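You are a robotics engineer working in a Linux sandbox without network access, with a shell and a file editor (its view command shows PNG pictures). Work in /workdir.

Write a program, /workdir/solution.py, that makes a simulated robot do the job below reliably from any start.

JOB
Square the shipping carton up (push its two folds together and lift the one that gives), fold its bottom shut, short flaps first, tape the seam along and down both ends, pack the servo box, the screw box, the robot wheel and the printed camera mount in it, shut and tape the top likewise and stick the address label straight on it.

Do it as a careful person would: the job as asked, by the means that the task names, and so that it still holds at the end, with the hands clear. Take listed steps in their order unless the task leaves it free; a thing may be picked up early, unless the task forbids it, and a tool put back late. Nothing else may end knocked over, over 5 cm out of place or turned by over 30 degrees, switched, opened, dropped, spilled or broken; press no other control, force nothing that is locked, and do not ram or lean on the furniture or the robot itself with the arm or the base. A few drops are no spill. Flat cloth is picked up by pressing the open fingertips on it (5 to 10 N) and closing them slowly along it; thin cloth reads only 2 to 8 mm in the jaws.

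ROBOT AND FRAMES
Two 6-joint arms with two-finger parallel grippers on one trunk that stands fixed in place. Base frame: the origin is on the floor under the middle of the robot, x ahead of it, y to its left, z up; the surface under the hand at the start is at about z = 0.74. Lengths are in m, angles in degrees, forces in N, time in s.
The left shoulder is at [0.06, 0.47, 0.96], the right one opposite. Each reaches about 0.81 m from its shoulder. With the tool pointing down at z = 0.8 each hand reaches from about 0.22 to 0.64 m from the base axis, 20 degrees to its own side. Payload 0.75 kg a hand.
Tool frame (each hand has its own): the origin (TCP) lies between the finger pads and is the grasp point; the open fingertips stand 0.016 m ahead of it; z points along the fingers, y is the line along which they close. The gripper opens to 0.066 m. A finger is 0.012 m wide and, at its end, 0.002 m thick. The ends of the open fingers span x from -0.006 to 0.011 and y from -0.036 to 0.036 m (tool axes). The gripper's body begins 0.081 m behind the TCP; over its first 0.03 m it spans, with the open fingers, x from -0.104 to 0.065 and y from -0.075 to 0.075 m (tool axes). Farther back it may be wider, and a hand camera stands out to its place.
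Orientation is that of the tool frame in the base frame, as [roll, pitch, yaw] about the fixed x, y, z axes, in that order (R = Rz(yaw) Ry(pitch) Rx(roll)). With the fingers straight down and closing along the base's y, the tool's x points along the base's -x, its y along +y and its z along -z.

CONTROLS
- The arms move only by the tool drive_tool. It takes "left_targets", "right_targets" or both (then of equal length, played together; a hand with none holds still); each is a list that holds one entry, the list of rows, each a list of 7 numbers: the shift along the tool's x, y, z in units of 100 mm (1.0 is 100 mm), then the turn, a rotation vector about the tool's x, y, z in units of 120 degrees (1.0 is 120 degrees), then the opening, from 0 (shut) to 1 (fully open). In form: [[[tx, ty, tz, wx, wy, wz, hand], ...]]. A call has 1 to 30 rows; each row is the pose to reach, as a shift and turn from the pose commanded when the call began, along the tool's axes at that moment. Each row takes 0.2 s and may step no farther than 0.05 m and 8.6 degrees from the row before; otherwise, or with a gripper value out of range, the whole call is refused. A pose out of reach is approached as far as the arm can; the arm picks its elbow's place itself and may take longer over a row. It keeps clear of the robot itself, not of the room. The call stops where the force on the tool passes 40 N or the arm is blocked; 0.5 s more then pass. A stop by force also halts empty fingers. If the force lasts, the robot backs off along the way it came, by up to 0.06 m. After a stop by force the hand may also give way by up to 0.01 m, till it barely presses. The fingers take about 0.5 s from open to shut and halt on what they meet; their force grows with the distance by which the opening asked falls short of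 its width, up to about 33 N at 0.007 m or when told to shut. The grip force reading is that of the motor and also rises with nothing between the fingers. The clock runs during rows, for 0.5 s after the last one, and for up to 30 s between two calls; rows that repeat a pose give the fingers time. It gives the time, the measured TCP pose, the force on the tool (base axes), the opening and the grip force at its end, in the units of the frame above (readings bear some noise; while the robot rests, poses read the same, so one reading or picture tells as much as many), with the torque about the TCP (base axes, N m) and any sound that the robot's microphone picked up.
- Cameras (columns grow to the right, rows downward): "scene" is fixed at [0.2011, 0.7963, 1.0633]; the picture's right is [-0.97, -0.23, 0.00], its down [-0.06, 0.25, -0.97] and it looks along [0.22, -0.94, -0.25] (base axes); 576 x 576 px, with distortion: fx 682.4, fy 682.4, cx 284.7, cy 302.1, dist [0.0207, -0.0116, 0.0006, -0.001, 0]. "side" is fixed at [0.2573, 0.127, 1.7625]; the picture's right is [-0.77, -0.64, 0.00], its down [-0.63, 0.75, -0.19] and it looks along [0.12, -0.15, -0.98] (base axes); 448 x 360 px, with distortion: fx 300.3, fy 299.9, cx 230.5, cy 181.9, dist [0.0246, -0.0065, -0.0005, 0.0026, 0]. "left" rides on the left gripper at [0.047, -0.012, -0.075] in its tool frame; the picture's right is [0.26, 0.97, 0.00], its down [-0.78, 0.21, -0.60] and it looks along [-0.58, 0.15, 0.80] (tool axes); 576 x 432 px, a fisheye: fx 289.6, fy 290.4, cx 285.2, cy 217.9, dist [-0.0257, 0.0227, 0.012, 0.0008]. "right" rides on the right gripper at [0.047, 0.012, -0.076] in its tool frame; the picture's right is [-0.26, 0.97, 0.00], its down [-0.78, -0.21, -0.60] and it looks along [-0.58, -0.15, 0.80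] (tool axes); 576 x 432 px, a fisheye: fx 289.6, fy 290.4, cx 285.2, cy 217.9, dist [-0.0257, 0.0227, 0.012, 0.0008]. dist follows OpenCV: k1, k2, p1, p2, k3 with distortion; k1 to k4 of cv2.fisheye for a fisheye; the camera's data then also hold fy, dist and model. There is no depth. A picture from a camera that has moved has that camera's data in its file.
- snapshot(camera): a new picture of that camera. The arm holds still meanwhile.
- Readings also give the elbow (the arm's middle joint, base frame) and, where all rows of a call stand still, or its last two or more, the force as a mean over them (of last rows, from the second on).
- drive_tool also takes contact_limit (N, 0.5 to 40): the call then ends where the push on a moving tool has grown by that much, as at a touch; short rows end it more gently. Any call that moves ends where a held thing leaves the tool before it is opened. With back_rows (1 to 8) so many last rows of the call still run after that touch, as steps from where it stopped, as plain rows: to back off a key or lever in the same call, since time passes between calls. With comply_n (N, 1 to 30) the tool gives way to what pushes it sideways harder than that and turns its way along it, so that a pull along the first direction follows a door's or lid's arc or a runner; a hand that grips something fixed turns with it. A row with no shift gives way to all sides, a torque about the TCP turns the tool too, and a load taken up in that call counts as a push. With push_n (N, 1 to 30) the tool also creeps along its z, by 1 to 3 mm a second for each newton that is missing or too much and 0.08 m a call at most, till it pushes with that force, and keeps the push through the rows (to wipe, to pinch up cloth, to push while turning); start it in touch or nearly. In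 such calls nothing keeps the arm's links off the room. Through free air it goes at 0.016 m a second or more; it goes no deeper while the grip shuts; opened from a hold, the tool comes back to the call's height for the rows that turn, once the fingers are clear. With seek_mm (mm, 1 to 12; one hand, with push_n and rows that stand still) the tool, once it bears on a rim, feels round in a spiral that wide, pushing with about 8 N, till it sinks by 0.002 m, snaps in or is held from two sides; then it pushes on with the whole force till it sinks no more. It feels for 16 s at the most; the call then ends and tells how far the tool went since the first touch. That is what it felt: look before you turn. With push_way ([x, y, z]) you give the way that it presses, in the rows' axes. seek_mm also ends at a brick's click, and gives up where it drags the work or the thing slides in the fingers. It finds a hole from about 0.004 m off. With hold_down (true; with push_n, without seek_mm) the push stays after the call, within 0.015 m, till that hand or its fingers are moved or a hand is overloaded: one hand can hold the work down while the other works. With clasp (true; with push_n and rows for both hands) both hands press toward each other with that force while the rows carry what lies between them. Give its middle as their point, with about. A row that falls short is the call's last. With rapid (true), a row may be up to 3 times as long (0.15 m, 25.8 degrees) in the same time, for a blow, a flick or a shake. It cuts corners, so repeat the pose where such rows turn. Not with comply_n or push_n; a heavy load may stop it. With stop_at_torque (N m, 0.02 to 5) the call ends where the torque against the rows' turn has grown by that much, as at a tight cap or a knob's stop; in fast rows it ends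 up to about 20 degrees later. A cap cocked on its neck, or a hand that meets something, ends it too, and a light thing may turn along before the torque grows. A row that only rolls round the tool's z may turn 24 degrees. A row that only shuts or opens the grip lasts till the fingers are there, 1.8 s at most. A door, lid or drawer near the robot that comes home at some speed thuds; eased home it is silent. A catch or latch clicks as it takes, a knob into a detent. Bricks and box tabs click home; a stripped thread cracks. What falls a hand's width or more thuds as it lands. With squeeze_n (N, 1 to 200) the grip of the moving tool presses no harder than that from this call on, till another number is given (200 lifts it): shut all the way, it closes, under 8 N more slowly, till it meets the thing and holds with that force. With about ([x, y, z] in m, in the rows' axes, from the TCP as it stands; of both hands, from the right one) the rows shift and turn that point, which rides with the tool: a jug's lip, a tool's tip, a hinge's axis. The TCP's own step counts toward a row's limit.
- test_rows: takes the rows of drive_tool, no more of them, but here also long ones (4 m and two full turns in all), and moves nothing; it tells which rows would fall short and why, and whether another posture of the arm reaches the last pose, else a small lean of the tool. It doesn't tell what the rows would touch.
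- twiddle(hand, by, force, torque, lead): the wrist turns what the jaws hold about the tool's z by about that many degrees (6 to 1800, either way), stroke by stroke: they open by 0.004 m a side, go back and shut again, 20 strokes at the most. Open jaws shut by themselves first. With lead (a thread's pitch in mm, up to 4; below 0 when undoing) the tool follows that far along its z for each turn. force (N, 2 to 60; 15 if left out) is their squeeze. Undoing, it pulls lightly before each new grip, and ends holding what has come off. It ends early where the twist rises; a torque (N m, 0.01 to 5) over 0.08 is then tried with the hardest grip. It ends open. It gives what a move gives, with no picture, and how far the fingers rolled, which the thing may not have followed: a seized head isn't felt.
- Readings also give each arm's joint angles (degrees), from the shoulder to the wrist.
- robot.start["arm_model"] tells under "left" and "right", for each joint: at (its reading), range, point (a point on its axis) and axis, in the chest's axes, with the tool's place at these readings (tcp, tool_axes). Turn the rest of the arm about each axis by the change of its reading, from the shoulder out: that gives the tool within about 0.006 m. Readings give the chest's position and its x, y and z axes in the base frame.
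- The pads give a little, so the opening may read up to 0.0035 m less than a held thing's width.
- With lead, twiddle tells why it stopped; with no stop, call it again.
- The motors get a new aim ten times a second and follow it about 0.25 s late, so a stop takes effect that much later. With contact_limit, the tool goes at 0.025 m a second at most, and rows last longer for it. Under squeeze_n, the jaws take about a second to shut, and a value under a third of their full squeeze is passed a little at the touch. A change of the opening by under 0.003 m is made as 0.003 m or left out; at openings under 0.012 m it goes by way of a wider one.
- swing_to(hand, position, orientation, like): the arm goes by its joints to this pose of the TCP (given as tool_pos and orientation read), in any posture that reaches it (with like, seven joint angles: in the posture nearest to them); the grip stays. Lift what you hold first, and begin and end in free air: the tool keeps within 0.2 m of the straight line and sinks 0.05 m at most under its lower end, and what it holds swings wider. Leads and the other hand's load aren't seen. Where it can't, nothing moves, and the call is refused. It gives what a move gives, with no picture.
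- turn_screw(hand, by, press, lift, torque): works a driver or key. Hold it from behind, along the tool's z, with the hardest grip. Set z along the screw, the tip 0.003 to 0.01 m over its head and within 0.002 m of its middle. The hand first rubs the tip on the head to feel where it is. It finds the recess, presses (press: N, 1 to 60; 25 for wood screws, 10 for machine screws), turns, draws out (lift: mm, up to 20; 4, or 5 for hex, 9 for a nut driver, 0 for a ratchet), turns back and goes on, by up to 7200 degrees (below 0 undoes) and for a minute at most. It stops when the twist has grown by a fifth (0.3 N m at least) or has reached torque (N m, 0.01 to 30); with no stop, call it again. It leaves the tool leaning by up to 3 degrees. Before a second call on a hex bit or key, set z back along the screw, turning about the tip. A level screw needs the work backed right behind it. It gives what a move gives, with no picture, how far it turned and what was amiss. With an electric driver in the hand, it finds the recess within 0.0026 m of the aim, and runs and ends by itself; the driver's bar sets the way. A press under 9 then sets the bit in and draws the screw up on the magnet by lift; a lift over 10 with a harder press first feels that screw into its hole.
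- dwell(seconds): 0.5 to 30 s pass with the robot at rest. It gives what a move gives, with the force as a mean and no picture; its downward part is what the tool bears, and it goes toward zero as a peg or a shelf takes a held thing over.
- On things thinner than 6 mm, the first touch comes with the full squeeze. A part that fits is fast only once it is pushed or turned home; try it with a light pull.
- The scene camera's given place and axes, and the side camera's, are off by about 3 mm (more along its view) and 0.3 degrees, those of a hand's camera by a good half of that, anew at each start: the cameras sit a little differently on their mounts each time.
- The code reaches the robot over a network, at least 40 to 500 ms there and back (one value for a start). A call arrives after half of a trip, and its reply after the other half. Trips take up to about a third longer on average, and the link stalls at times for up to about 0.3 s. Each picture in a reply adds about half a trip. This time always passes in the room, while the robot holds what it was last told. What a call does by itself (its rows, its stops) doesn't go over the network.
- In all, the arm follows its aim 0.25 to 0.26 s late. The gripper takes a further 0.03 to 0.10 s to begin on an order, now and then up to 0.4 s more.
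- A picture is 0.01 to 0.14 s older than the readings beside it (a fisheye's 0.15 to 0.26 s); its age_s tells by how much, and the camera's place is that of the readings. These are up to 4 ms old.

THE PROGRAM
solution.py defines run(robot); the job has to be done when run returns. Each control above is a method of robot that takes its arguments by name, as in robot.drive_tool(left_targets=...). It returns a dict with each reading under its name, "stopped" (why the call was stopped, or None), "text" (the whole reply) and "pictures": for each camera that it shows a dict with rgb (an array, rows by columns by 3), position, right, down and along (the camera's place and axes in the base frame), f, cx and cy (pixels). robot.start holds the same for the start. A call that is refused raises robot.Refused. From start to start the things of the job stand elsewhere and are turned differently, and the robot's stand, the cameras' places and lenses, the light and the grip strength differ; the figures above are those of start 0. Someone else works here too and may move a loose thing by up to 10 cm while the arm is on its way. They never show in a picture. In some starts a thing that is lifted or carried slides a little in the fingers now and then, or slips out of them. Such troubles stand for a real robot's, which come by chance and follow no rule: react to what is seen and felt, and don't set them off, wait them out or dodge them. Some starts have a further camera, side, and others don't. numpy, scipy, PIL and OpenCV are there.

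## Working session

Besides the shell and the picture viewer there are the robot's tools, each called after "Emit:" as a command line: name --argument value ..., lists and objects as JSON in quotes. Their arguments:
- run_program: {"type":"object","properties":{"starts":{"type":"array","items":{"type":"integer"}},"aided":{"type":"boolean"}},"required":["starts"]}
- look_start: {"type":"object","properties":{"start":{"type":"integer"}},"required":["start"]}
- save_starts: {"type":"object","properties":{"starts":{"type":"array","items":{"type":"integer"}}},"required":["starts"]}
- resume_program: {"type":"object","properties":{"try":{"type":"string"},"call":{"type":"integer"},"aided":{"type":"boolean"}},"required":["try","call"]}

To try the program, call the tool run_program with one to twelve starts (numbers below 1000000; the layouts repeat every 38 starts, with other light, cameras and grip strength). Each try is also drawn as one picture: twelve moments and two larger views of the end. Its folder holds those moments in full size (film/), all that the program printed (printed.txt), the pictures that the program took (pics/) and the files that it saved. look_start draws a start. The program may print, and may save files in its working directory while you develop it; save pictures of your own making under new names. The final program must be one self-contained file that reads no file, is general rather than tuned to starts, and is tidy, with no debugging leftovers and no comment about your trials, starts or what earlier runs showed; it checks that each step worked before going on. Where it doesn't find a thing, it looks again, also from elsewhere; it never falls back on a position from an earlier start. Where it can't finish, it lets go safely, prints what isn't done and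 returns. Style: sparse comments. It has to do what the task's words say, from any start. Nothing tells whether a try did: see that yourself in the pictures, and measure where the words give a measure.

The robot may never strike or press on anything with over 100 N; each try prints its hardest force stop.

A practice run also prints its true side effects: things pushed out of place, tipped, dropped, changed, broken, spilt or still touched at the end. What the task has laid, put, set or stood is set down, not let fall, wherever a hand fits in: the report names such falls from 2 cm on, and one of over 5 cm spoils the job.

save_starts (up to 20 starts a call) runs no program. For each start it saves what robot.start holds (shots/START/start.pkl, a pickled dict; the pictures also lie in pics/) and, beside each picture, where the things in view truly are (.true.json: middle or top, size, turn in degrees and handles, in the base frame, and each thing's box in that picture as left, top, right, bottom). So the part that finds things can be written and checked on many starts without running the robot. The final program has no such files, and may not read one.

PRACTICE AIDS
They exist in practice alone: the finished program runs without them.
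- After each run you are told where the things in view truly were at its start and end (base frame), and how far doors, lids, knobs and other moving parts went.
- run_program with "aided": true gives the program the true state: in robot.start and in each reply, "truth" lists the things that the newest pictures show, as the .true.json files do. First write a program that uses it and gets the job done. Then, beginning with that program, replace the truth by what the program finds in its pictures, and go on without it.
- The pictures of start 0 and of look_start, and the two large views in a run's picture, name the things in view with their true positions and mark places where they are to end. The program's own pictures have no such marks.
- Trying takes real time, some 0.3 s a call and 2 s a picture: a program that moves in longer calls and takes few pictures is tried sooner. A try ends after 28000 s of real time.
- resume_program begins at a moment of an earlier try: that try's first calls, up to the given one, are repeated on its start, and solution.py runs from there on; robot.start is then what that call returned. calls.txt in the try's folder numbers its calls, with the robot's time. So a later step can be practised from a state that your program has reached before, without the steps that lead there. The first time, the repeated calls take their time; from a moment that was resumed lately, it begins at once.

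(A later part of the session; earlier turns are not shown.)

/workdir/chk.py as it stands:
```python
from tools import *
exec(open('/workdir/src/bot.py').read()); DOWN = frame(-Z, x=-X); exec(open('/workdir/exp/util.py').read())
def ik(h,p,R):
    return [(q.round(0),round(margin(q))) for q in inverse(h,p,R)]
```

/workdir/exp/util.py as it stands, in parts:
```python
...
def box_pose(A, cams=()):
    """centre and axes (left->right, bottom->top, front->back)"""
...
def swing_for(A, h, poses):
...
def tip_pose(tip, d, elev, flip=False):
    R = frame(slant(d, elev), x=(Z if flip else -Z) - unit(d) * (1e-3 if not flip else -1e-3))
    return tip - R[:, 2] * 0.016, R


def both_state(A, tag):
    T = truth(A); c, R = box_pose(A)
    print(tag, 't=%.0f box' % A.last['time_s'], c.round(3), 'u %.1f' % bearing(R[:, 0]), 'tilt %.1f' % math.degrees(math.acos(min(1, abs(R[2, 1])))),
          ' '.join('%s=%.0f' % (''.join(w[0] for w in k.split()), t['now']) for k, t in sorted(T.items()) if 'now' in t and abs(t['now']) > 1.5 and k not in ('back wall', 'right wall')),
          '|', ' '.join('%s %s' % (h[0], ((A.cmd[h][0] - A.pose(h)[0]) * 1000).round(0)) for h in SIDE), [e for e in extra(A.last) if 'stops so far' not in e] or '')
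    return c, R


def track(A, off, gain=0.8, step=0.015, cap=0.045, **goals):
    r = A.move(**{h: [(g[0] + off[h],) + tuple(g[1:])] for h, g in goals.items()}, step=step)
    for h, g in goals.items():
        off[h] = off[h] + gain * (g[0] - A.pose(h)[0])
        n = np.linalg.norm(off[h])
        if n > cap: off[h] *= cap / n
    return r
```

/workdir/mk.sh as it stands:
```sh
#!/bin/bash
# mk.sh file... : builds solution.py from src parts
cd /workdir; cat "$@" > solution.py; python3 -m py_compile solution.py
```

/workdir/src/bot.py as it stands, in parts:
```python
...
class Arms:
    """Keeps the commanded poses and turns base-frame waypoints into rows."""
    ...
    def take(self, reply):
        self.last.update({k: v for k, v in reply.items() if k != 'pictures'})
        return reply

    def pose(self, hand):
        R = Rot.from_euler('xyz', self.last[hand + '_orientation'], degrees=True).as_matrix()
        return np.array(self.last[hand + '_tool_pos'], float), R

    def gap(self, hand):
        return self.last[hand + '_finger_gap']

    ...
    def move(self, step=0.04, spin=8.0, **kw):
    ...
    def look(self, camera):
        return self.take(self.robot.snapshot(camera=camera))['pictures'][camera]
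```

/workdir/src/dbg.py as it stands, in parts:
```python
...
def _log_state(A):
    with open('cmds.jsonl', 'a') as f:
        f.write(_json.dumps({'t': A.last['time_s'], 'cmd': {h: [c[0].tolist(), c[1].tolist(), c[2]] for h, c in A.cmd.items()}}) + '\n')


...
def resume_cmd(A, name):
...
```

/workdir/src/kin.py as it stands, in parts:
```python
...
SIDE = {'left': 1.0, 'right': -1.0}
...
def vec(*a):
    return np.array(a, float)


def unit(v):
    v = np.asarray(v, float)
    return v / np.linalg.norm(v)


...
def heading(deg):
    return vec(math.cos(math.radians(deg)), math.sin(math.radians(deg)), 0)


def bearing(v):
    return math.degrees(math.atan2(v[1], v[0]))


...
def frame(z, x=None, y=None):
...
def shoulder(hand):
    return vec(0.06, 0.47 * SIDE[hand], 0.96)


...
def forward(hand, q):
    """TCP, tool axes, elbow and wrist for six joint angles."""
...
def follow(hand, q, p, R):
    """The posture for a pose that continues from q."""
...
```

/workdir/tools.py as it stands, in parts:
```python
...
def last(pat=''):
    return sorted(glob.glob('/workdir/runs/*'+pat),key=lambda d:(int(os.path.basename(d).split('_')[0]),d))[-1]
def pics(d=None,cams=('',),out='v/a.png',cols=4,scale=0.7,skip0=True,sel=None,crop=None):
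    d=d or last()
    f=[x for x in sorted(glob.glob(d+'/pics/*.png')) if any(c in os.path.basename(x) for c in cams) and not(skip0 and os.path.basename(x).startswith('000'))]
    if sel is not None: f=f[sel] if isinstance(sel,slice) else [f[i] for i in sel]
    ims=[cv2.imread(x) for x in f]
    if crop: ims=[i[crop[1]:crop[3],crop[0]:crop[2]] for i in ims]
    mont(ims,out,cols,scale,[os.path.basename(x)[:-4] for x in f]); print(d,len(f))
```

```bash
cd /workdir; python3 - <<'EOF'
s=open('src/dbg.py').read()
s=s.replace("""f.write(_json.dumps({'t': A.last['time_s'], 'cmd': {h: [c[0].tolist(), c[1].tolist(), c[2]] for h, c in A.cmd.items()}}) + '\\n')""",
"""f.write(_json.dumps({'t': A.last['time_s'], 'cmd': {h: [c[0].tolist(), c[1].tolist(), c[2]] for h, c in A.cmd.items()},
                             'read': {k: (v.tolist() if hasattr(v, 'tolist') else v) for k, v in A.last.items() if k.startswith(('left_', 'right_', 'stopped', 'truth'))}}) + '\\n')""")
open('src/dbg.py','w').write(s)
EOF
cat > exp/e16.py <<'EOF'


def run(robot):
    A = Arms(robot)
    resume_cmd(A, '028_start1')
    def site():
        c, R = box_pose(A, ['side']); u = heading(bearing(R[:, 0]))
        return vec(c[0], c[1], 0.74 + 0.18), u, np.cross(Z, u)
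    top, u, w = site()
    Rg = frame(-Z, x=-w); p = top - u * 0.1
    A.move(right=[(p + 0.0 * Z, Rg, 1), (p - 0.012 * Z,)], step=0.02); both_state(A, 'down')
    for g in (0.03, 0.011):
        A.move(right=[(p - 0.012 * Z, None, g / 0.066)] * 3); both_state(A, 'gap %.4f' % A.gap('right'))
    A.take(robot.dwell(seconds=5)); both_state(A, 'held')
    A.move(right=[(p - 0.008 * Z, None, 1)] * 2); A.move(right=[(p + 0.12 * Z,)], step=0.02); both_state(A, 'free')
    top, u, w = site()
    def long(h, off, hh):
        d = u * SIDE[h]; s = w * SIDE[h]
        return tip_pose(top + d * 0.008 - s * (0.075 - off) + hh * Z, d, 42 if h == 'left' else 55) + (0,)
    way = [(-0.04, 0.10), (-0.04, 0.058), (-0.012, 0.058), (0.005, 0.058), (0.02, 0.057), (0.032, 0.052), (0.043, 0.042), (0.048, 0.025), (0.048, 0.01), (0.048, -0.003)]
    swing_for(A, 'right', [long('right', -0.045, 0.12)] + [long('right', *k) for k in way])
    off = {h: 0.01 * Z for h in SIDE}
    for k in way:
        track(A, off, step=0.015 if k[1] < 0.1 else 0.04, **{h: long(h, *k) for h in SIDE}); both_state(A, str(k))
    A.look('scene')
    A.take(robot.dwell(seconds=6)); both_state(A, 'held')
    for k in ((0.045, 0.03), (0.035, 0.06), (0.02, 0.10)):
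        off = {h: off[h] * 0.3 + 0.01 * Z for h in SIDE}
        track(A, off, step=0.02, **{h: long(h, *k) for h in SIDE}); both_state(A, 'free')
    A.look('scene'); A.look('side')
EOF
./mk.sh src/kin.py src/bot.py src/cam.py src/dbg.py exp/util.py exp/e16.py
```

```text
(no output)
```

Emit:
resume_program --try "028_start1" --call 128 --aided true

```text
start 1: the program ran to its end; ended at 191 s after 26 calls; force stops 0; side effects: none; picture: runs/031_start1/film.png
truly, at the start (base frame, m): shipping carton middle [0.392, -0.043, 0.742], turned -77.0 degrees; servo box middle [0.318, 0.176, 0.754], turned -115.0 degrees; shipping carton inside top [0.349, -0.053, 0.818], turned -77.0 degrees; screw box middle [0.414, 0.184, 0.756], turned -37.0 degrees; robot wheel middle [0.418, 0.288, 0.751], turned 68.0 degrees; printed camera mount middle [0.33, 0.297, 0.757], turned 37.0 degrees; address label middle [0.592, 0.253, 0.815], turned -87.0 degrees; shipping carton left bottom flap middle [0.303, -0.032, 0.748], turned to 0.0 degrees (shut 90.0, open 0.0); shipping carton front bottom flap middle [0.305, -0.062, 0.742], turned to 0.0 degrees (shut 90.0, open 0.0); shipping carton left wall middle [0.385, -0.013, 0.748], turned to 2.0 degrees (shut 90.0, open 0.0); shipping carton back bottom flap middle [0.339, -0.208, 0.751], turned to 0.0 degrees (shut 90.0, open 0.0); shipping carton back wall middle [0.425, -0.189, 0.751], turned to 178.0 degrees (shut 90.0, open 0.0); shipping carton right bottom flap middle [0.349, -0.237, 0.744], turned to -0.0 degrees (shut 90.0, open 0.0); shipping carton left top flap middle [0.468, 0.005, 0.748], turned to 0.0 degrees (shut 90.0, open 0.0); shipping carton front top flap middle [0.479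, -0.023, 0.742], turned to 0.0 degrees (shut 90.0, open 0.0); shipping carton back top flap middle [0.512, -0.169, 0.751], turned to 0.0 degrees (shut 90.0, open 0.0)
truly, at the end (base frame, m): shipping carton middle [0.253, -0.156, 0.862], turned -86.0 degrees; servo box middle [0.318, 0.176, 0.754], turned -115.0 degrees; shipping carton inside top [0.328, -0.151, 0.909], turned -86.0 degrees; screw box middle [0.414, 0.184, 0.756], turned -37.0 degrees; robot wheel middle [0.418, 0.288, 0.751], turned 68.0 degrees; printed camera mount middle [0.33, 0.297, 0.757], turned 37.0 degrees; address label middle [0.592, 0.253, 0.815], turned -87.0 degrees; shipping carton back bottom flap middle [0.394, -0.146, 0.954], turned to 14.5 degrees (shut 90.0, open 0.0); shipping carton front bottom flap middle [0.266, -0.155, 0.948], turned to 23.3 degrees (shut 90.0, open 0.0); shipping carton right bottom flap middle [0.333, -0.219, 0.911], turned to 90.3 degrees (shut 90.0, open 0.0); shipping carton left bottom flap middle [0.324, -0.082, 0.91], turned to 90.9 degrees (shut 90.0, open 0.0); shipping carton back wall middle [0.407, -0.145, 0.867], turned to 90.0 degrees (shut 90.0, open 0.0); shipping carton right wall middle [0.337, -0.257, 0.864], turned to 90.0 degrees (shut 90.0, open 0.0); shipping carton left wall middle [0.323, -0.044, 0.864], turned to 90.0 degrees (shut 90.0, open 0.0); shipping carton back top flap middle [0.409, -0.145, 0.778], turned to -0.2 degrees (shut 90.0, open 0.0); shipping carton front top flap middle [0.257, -0.156, 0.773], turned to 1.3 degrees (shut 90.0, open 0.0)
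truly, parts that move: shipping carton left bottom flap turns from 90 (shut) to 0 (open) degrees: 0 at the start, 0 to 150.8 on the way, 90.9 at the end; shipping carton front bottom flap turns from 90 (shut) to 0 (open) degrees: 0 at the start, -1.4 to 37.6 on the way, 23.3 at the end; shipping carton left wall turns from 90 (shut) to 0 (open) degrees: 2 at the start, 2 to 92.4 on the way, 90 at the end; shipping carton back bottom flap turns from 90 (shut) to 0 (open) degrees: 0 at the start, -0.3 to 26.4 on the way, 14.5 at the end; shipping carton back wall turns from 90 (shut) to 0 (open) degrees: 178 at the start, 87.6 to 178 on the way, 90 at the end; shipping carton right bottom flap turns from 90 (shut) to 0 (open) degrees: -0 at the start, -0 to 90.5 on the way, 90.3 at the end; shipping carton left top flap turns from 90 (shut) to 0 (open) degrees: 0 at the start, 0 to 0 on the way, 0 at the end; shipping carton front top flap turns from 90 (shut) to 0 (open) degrees: 0 at the start, 0 to 2.5 on the way, 1.3 at the end
down t=154 box [ 0.383 -0.15   0.866] u -78.5 tilt 0.5 lbf=112 lw=90 rbf=90 | l [-2.  0. 13.] r [-0. -2. -9.] 
gap 0.0308 t=155 box [ 0.382 -0.142  0.866] u -78.6 tilt 0.5 lbf=123 lw=90 rbf=90 | l [-2.  0. 13.] r [-1. -2. -6.] 
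gap 0.0130 t=156 box [ 0.385 -0.15   0.866] u -77.2 tilt 0.5 lbf=150 lw=91 rbf=90 | l [-3.  0. 13.] r [-0. -1. -6.] 
held t=162 box [ 0.385 -0.15   0.866] u -77.2 tilt 0.5 lbf=151 lw=91 rbf=90 | l [-3.  0. 13.] r [-0. -1. -6.] 
free t=165 box [ 0.385 -0.15   0.866] u -77.4 tilt 0.5 lbf=91 lw=91 rbf=90 | l [-3.  0. 13.] r [-1.  1. -3.] 
swing right margin 30 [ 26.  37.  44.  34.  90. -73.]
(-0.04, 0.1) t=170 box [ 0.385 -0.15   0.866] u -77.3 tilt 0.0 lbf=91 lw=91 rbf=90 | l [ 2. -2. 24.] r [-2. -1. 22.] 
(-0.04, 0.058) t=171 box [ 0.385 -0.15   0.866] u -77.3 tilt 0.0 lbf=91 lw=91 rbf=90 | l [-1.  2. 14.] r [-1.  1. 21.] 
(-0.012, 0.058) t=172 box [ 0.385 -0.151  0.866] u -77.5 tilt 0.2 bbf=4 fbf=3 lbf=91 lw=90 rbf=90 | l [ 5.  2. 13.] r [-4.  3. 18.] 
(0.005, 0.058) t=174 box [ 0.382 -0.153  0.866] u -78.0 tilt 0.3 bbf=13 fbf=12 ftf=2 lbf=91 lw=90 rbf=90 | l [17.  5. 12.] r [-9.  8. 17.] 
(0.02, 0.057) t=175 box [ 0.378 -0.156  0.866] u -80.9 tilt 0.0 bbf=19 fbf=28 ftf=2 lbf=91 lw=92 rbf=90 | l [24. 10. 17.] r [-14.  13.  16.] 
(0.032, 0.052) t=176 box [ 0.371 -0.153  0.866] u -80.0 tilt 0.0 bbf=26 fbf=38 ftf=2 lbf=91 lw=92 rbf=90 | l [36. 16. 18.] r [-15.  12.  13.] 
(0.043, 0.042) t=177 box [ 0.329 -0.153  0.864] u -84.7 tilt 1.9 bbf=11 fbf=23 lbf=91 lw=92 rbf=90 | l [26. 11. 20.] r [-14.  12.  10.] 
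(0.048, 0.025) t=178 box [ 0.329 -0.153  0.864] u -85.6 tilt 2.1 bbf=12 fbf=23 lbf=91 lw=92 rbf=90 | l [26. 11. 19.] r [-14.  12.   5.] 
(0.048, 0.01) t=179 box [ 0.328 -0.152  0.864] u -86.5 tilt 1.6 bbf=14 fbf=23 lbf=91 lw=92 rbf=90 | l [29. 14. 12.] r [-15.  11.  -4.] 
(0.048, -0.003) t=180 box [ 0.337 -0.152  0.864] u -86.9 tilt 1.6 bbf=24 btf=6 fbf=23 lbf=91 lw=91 rbf=90 | l [33. 19. -3.] r [-20.   9. -15.] 
held t=187 box [ 0.337 -0.152  0.864] u -86.9 tilt 1.5 bbf=25 btf=6 fbf=23 lbf=91 lw=91 rbf=90 | l [34. 19. -4.] r [-21.   9. -14.] 
free t=188 box [ 0.33  -0.152  0.865] u -86.9 tilt 1.9 bbf=19 fbf=23 lbf=91 lw=90 rbf=90 | l [13.  7. 24.] r [ 0.  4. 14.] 
free t=189 box [ 0.33  -0.151  0.864] u -86.1 tilt 1.9 bbf=14 fbf=23 lbf=91 lw=90 rbf=90 | l [-3. -2. 43.] r [4. 1. 9.] 
free t=190 box [ 0.33  -0.15   0.864] u -86.1 tilt 1.9 bbf=14 fbf=23 lbf=91 lw=90 rbf=90 | l [-4.  2. 42.] r [ 3. -0.  8.]
```

```bash
cd /workdir; cat > armfit.py <<'EOF'
from chk import *
import sys
def jac(h,q):
    p,R,_,_=forward(h,q); J=np.zeros((6,6))
    for i in range(6):
        d=q.copy(); d[i]+=0.01; p2,R2,_,_=forward(h,d)
        J[:3,i]=(p2-p)/math.radians(0.01); J[3:,i]=Rot.from_matrix(R2@R.T).as_rotvec()/math.radians(0.01)
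    return J
def rows(runs):
    for r in runs:
        for l in open(r+'/cmds.jsonl'):
            j=json.loads(l)
            if 'read' not in j: continue
            for h in SIDE:
                q=np.delete(np.array(j['read'][h+'_joint angles']),2)
                qc=follow(h,q,np.array(j['cmd'][h][0]),np.array(j['cmd'][h][1]))
                if qc is None: continue
                W=np.r_[j['read'][h+'_ft_force'],j['read'][h+'_ft_torque']]
                yield j['t'],h,q,qc-q,jac(h,q).T@W
if __name__=='__main__':
    D=list(rows(sys.argv[1:]))
    for t,h,q,dq,tau in D: print('%.0f'%t,h[0],q.round(0),dq.round(1),tau.round(2))
EOF
python3 armfit.py runs/031_start1; python3 -c "
from tools import *
pics(cams=('scene','side'),cols=3,scale=1.0, sel=slice(-3,None))"
```

```text
151 l [ 38.  -2. 100.  32.  57. -56.] [-0.  -1.6 -0.2  0.5  0.1 -0.1] [-0.23 -0.3  -0.33  0.03 -0.14  0.03]
151 r [ 54.  33.  46.  -0. 101.  44.] [ 0.3  0.6 -1.1 -0.1  0.6  0. ] [-0.37  1.3   3.04 -0.13  2.33 -0.02]
154 l [ 38.  -2. 100.  32.  57. -56.] [-0.  -1.6 -0.2  0.5  0.1 -0.1] [ 0.12  0.26  0.42 -0.02  0.14  0.04]
154 r [54. 35. 66. -0. 78. 43.] [-0.2  0.7  0.6  0.2 -0.1 -0.5] [-0.18 -2.43 -1.42 -0.21  0.11 -0.01]
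155 l [ 38.  -2. 100.  32.  57. -56.] [-0.  -1.6 -0.2  0.5  0.1 -0.1] [ 0.51  0.18  0.25  0.09  0.14 -0.04]
155 r [54. 35. 66.  0. 78. 43.] [ 0.   0.6  0.2  0.   0.4 -0.4] [ 0.36 -3.47 -2.91  0.04 -0.68 -0.01]
156 l [ 38.  -2. 100.  32.  57. -56.] [-0.  -1.6 -0.2  0.5  0.1 -0.1] [-0.51 -0.11 -0.04 -0.16 -0.07 -0.02]
156 r [54. 35. 66.  0. 78. 43.] [-0.1  0.5  0.4 -0.1 -0.1 -0.2] [-0.26 -0.98  1.49 -0.06  1.63 -0.01]
163 l [ 38.  -2. 100.  32.  57. -56.] [-0.  -1.6 -0.2  0.5  0.1 -0.1] [ 0.45 -0.22  0.06  0.16  0.17 -0.01]
163 r [54. 35. 66.  0. 79. 43.] [-0.1  0.2  0.2  0.  -0.1 -0.2] [0.36 0.73 2.9  0.17 2.04 0.01]
165 l [ 38.  -2. 100.  32.  57. -56.] [-0.  -1.6 -0.2  0.5  0.1 -0.1] [-0.18 -0.17  0.01 -0.1   0.04 -0.03]
165 r [ 54.  36.  39.   0. 104.  43.] [ 0.1 -0.1  0.6  0.  -0.4 -0.3] [0.04 1.43 3.29 0.05 2.82 0.02]
168 l [ 38.  -2. 100.  32.  57. -56.] [-0.  -1.6 -0.2  0.5  0.1 -0.1] [-0.17 -0.07  0.13 -0.09  0.08  0.  ]
168 r [ 27.  37.  44.  33.  91. -73.] [-0.1 -0.7 -0.1  0.7 -0.3 -0.3] [ 1.13  0.42  2.   -0.22  2.14  0.02]
170 l [ 70.  38.  52.   8.  44. -11.] [ 0.  -1.1 -1.4 -0.4  0.2  0.5] [-0.1   1.02  3.32 -0.08  2.44  0.04]
170 r [ 27.  37.  49.  34.  88. -75.] [ 0.  -2.5  0.2  0.2 -0.3  0.2] [-1.81 -0.2  -3.5   0.12 -3.71  0.02]
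171 l [ 70.  39.  55.   9.  40. -12.] [ 0.  -1.6  0.6 -0.3 -0.4  0.2] [ 0.16 -2.53 -1.84  0.02 -0.57 -0.08]
171 r [ 27.  36.  57.  34.  82. -79.] [ 0.1 -2.1 -0.3  0.3  0.  -0.1] [-2.16  0.09 -3.29  0.16 -3.3   0.02]
172 l [ 68.  39.  56.  13.  39. -17.] [-0.4 -1.2  0.1 -0.5 -0.1  0.2] [ 0.93 -4.02 -2.99  0.29 -0.94 -0.03]
172 r [ 27.  29.  67.  34.  78. -80.] [ 0.3 -1.9 -0.1  0.5  0.1  0.1] [-1.8   0.   -3.41  0.18 -2.94 -0.05]
174 l [ 66.  40.  55.  15.  40. -20.] [-1.4 -0.8 -0.6 -0.6  0.4  0.2] [ 2.14 -2.68  1.26  0.24  1.88  0.01]
174 r [ 27.  25.  74.  34.  75. -81.] [ 1.  -1.8 -0.   0.6  0.4  0.3] [-2.52 -0.23 -4.16  0.12 -3.24 -0.07]
175 l [ 64.  42.  52.  18.  42. -23.] [-2.1 -1.4 -0.2 -0.6 -0.2 -0.1] [ 3.44 -0.22  2.75  0.39  2.5   0.01]
175 r [ 28.  22.  79.  34.  72. -82.] [ 1.8 -1.9  0.2  0.8  0.3  0.3] [-3.17  0.19 -3.8  -0.16 -3.05 -0.11]
176 l [ 63.  43.  50.  20.  43. -26.] [-3.1 -1.4 -0.1 -0.6 -0.4 -0.5] [ 4.78 -0.04  2.37  0.73  2.37  0.02]
176 r [ 29.  20.  84.  35.  69. -82.] [ 1.8 -1.7  0.4  0.9  0.3  0.2] [-3.38  0.24 -4.12 -0.31 -3.3  -0.1 ]
177 l [ 60.  45.  50.  22.  43. -32.] [-2.3 -1.4 -0.5 -0.2 -0.1  2.5] [ 4.47  0.57  3.45 -0.15  2.6  -0.47]
177 r [ 30.  18.  89.  36.  67. -81.] [ 1.9 -1.3  0.3  0.5  0.2 -2.7] [-3.46  0.43 -2.35  0.37 -1.58  0.51]
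178 l [ 60.  45.  51.  22.  42. -33.] [-2.4 -1.6  0.2  0.  -0.7  2.4] [ 3.25 -1.93 -1.17 -0.02 -0.21 -0.47]
178 r [ 30.  18.  92.  37.  64. -81.] [ 2.1 -1.   0.6  0.1  0.  -4.3] [-3.38 -1.14 -3.36  0.63 -1.48  0.63]
179 l [ 60.  46.  53.  23.  39. -34.] [-2.6 -1.3  0.8  0.2 -0.9  2.3] [ 3.59 -4.95 -3.05  0.01 -0.63 -0.5 ]
179 r [ 30.  18.  94.  38.  61. -85.] [ 1.9 -0.   0.7  0.2  0.1 -3.4] [-2.79 -3.32 -4.03  0.78 -0.86  0.48]
180 l [ 61.  45.  54.  25.  37. -37.] [-3.1 -0.5  1.6  0.1 -1.   2.1] [  3.56 -10.77  -5.81   0.2   -0.77  -0.42]
180 r [ 30.  18.  95.  40.  58. -89.] [ 2.2  0.8  1.5  0.   0.5 -1.3] [-3.25 -7.69 -8.38  1.23 -2.1   0.08]
188 l [ 61.  45.  53.  21.  39. -31.] [-1.1 -2.4  0.7 -0.3 -0.3  2.4] [ 1.78 -0.98 -0.2  -0.15  0.25 -0.28]
188 r [ 30.  19.  92.  37.  65. -86.] [ 0.2 -1.1 -0.8  0.2  0.4 -1.1] [-0.21  1.86  1.71 -0.37  0.29  0.21]
189 l [ 62.  44.  50.  17.  43. -23.] [ 0.3 -3.4 -0.4 -0.3 -0.1  0.2] [-0.56  3.27  1.84 -0.25  0.3   0.01]
189 r [ 29.  19.  84.  35.  72. -83.] [-0.2 -0.4 -1.1  0.2  0.3  0.2] [ 0.57  0.99  2.66 -0.48  1.42  0.02]
190 l [ 64.  44.  42.  13.  51. -18.] [ 0.2 -3.6  0.1 -0.3 -0.2  0.3] [ 0.08  3.07  1.97 -0.12  0.53  0.01]
190 r [ 29.  21.  72.  34.  79. -78.] [-0.3 -0.4 -0.8  0.3  0.3  0. ] [ 1.03  0.39  2.56 -0.26  1.87 -0.  ]
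/workdir/runs/031_start1 3
```

View /workdir/v/a.png

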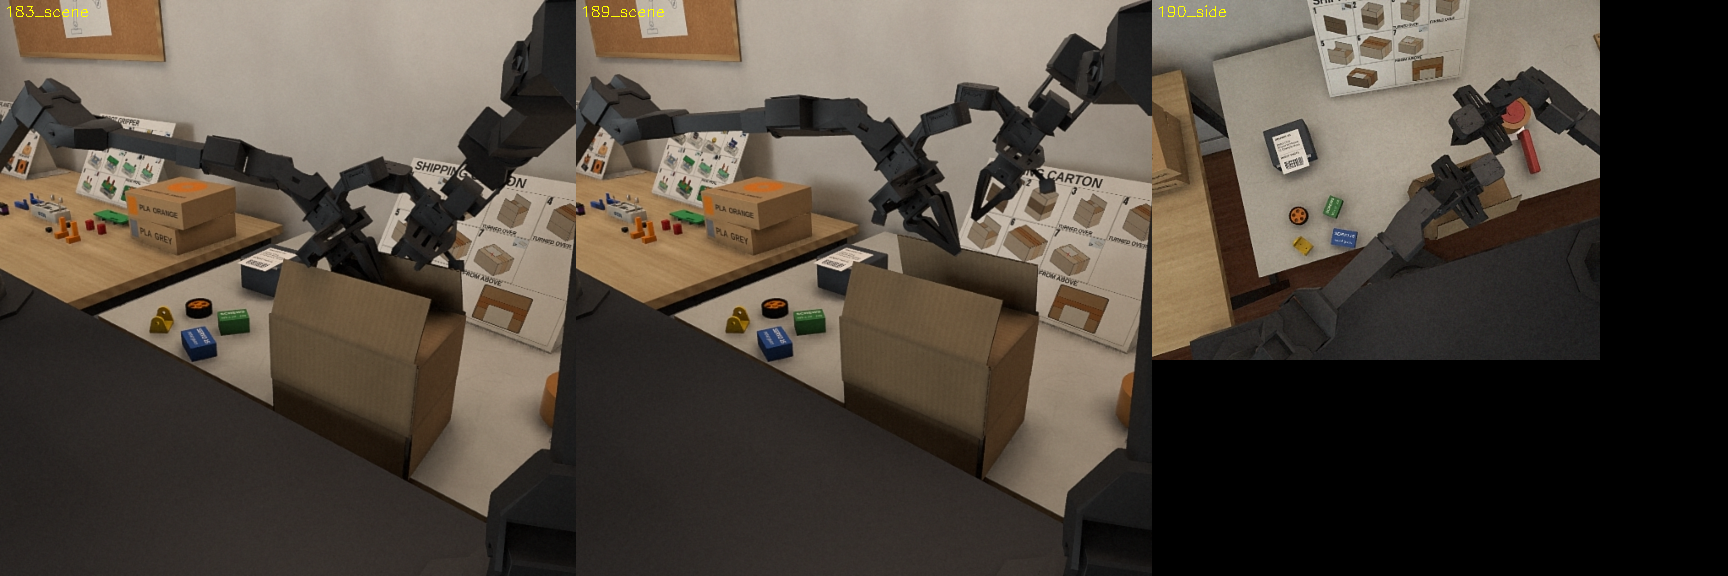

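```bash
cd /workdir
grep -n "" runs/031_start1/calls.txt | sed -n 128,142p
cat >> exp/util.py <<'EOF'


def give(h, p, F):
    """how far the command must lead for a force F at p"""
    r = (p - shoulder(h)) * vec(1, 1, 0)
    t = np.cross(Z, r)
    return t * (t @ F) / 88 + unit(r) * (unit(r) @ F) / 1500 + Z * F[2] / 1000
EOF
cat > exp/e16.py <<'EOF'


def run(robot):
    A = Arms(robot)
    resume_cmd(A, '031_start1')
    c, R = box_pose(A, ['side']); u = heading(bearing(R[:, 0])); w = np.cross(Z, u); top = vec(c[0], c[1], 0.74 + 0.18)
    def long(h, off, hh):
        d = u * SIDE[h]; s = w * SIDE[h]
        return tip_pose(top + d * 0.005 - s * (0.078 - off + 0.035) + hh * Z, d, 45 if h == 'left' else 55) + (1,)
    swing_for(A, 'right', [long('right', -0.03, 0.12), long('right', -0.03, 0.05), long('right', 0.05, 0)])
    off = {h: 0.012 * Z for h in SIDE}
    for k in ((-0.03, 0.10), (-0.03, 0.05), (-0.02, 0.05)):
        track(A, off, step=0.04 if k[1] > 0.06 else 0.02, **{h: long(h, *k) for h in SIDE}); both_state(A, str(k))
    r0 = 0.052
    ff = {h: 0 * Z for h in SIDE}
    for a, tau in ((5, 0.15), (18, 0.22), (30, 0.33), (42, 0.42), (55, 0.46), (70, 0.48), (85, 0.48), (92, 0.55)):
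        t = math.radians(a)
        goals = {h: long(h, r0 * math.sin(t), r0 * math.cos(t)) for h in SIDE}
        for h in SIDE:
            new = give(h, goals[h][0], tau / r0 * (w * SIDE[h] * math.cos(t) - Z * math.sin(t)))
            off[h] = off[h] + new - ff[h]; ff[h] = new
        track(A, off, gain=0.5, cap=0.06, **goals); both_state(A, 'a %d' % a)
        print('      err', [((A.pose(h)[0] - goals[h][0]) @ np.column_stack([u, w, Z]) * 1000).round(0) for h in SIDE])
    A.look('scene')
    A.take(robot.dwell(seconds=8)); both_state(A, 'held')
    for k in ((0.045, 0.03), (0.035, 0.06), (0.02, 0.10)):
        A.move(step=0.02, **{h: [(long(h, *k)[0] + 0.015 * Z,)] for h in SIDE}); both_state(A, 'free')
    A.look('scene'); A.look('side')
EOF
./mk.sh src/kin.py src/bot.py src/cam.py src/dbg.py exp/util.py exp/e16.py
```

```text
128:128 151.4 s snapshot
129:129 151.6 s snapshot
130:130 153.7 s drive_tool
131:131 155.1 s drive_tool
132:132 156.5 s drive_tool
133:133 162.2 s dwell
134:134 163.2 s drive_tool
135:135 165.3 s drive_tool
136:136 165.4 s snapshot
137:137 167.8 s swing_to
138:138 170.0 s drive_tool
139:139 171.4 s drive_tool
140:140 172.5 s drive_tool
141:141 173.6 s drive_tool
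142:142 174.6 s drive_tool
```

```bash
cd /workdir; ls exp src runs | head -100
```

```text
exp:
e1.py
e10.py
e11.py
e12.py
e13.py
e14.py
e15.py
e16.py
e2.py
e3.py
e4.py
e5.py
e6.py
e7.py
e8.py
e9.py
util.py

runs:
003_start1
005_start1
006_start1
007_start1
008_start1
009_start1
010_start1
011_start1
012_start1
013_start1
014_start1
015_start1
016_start1
017_start1
018_start1
019_start1
020_start1
021_start1
022_start1
023_start1
024_start1
025_start1
026_start1
027_start1
028_start1
029_start1
030_start1
031_start1

src:
bot.py
cam.py
dbg.py
kin.py
```

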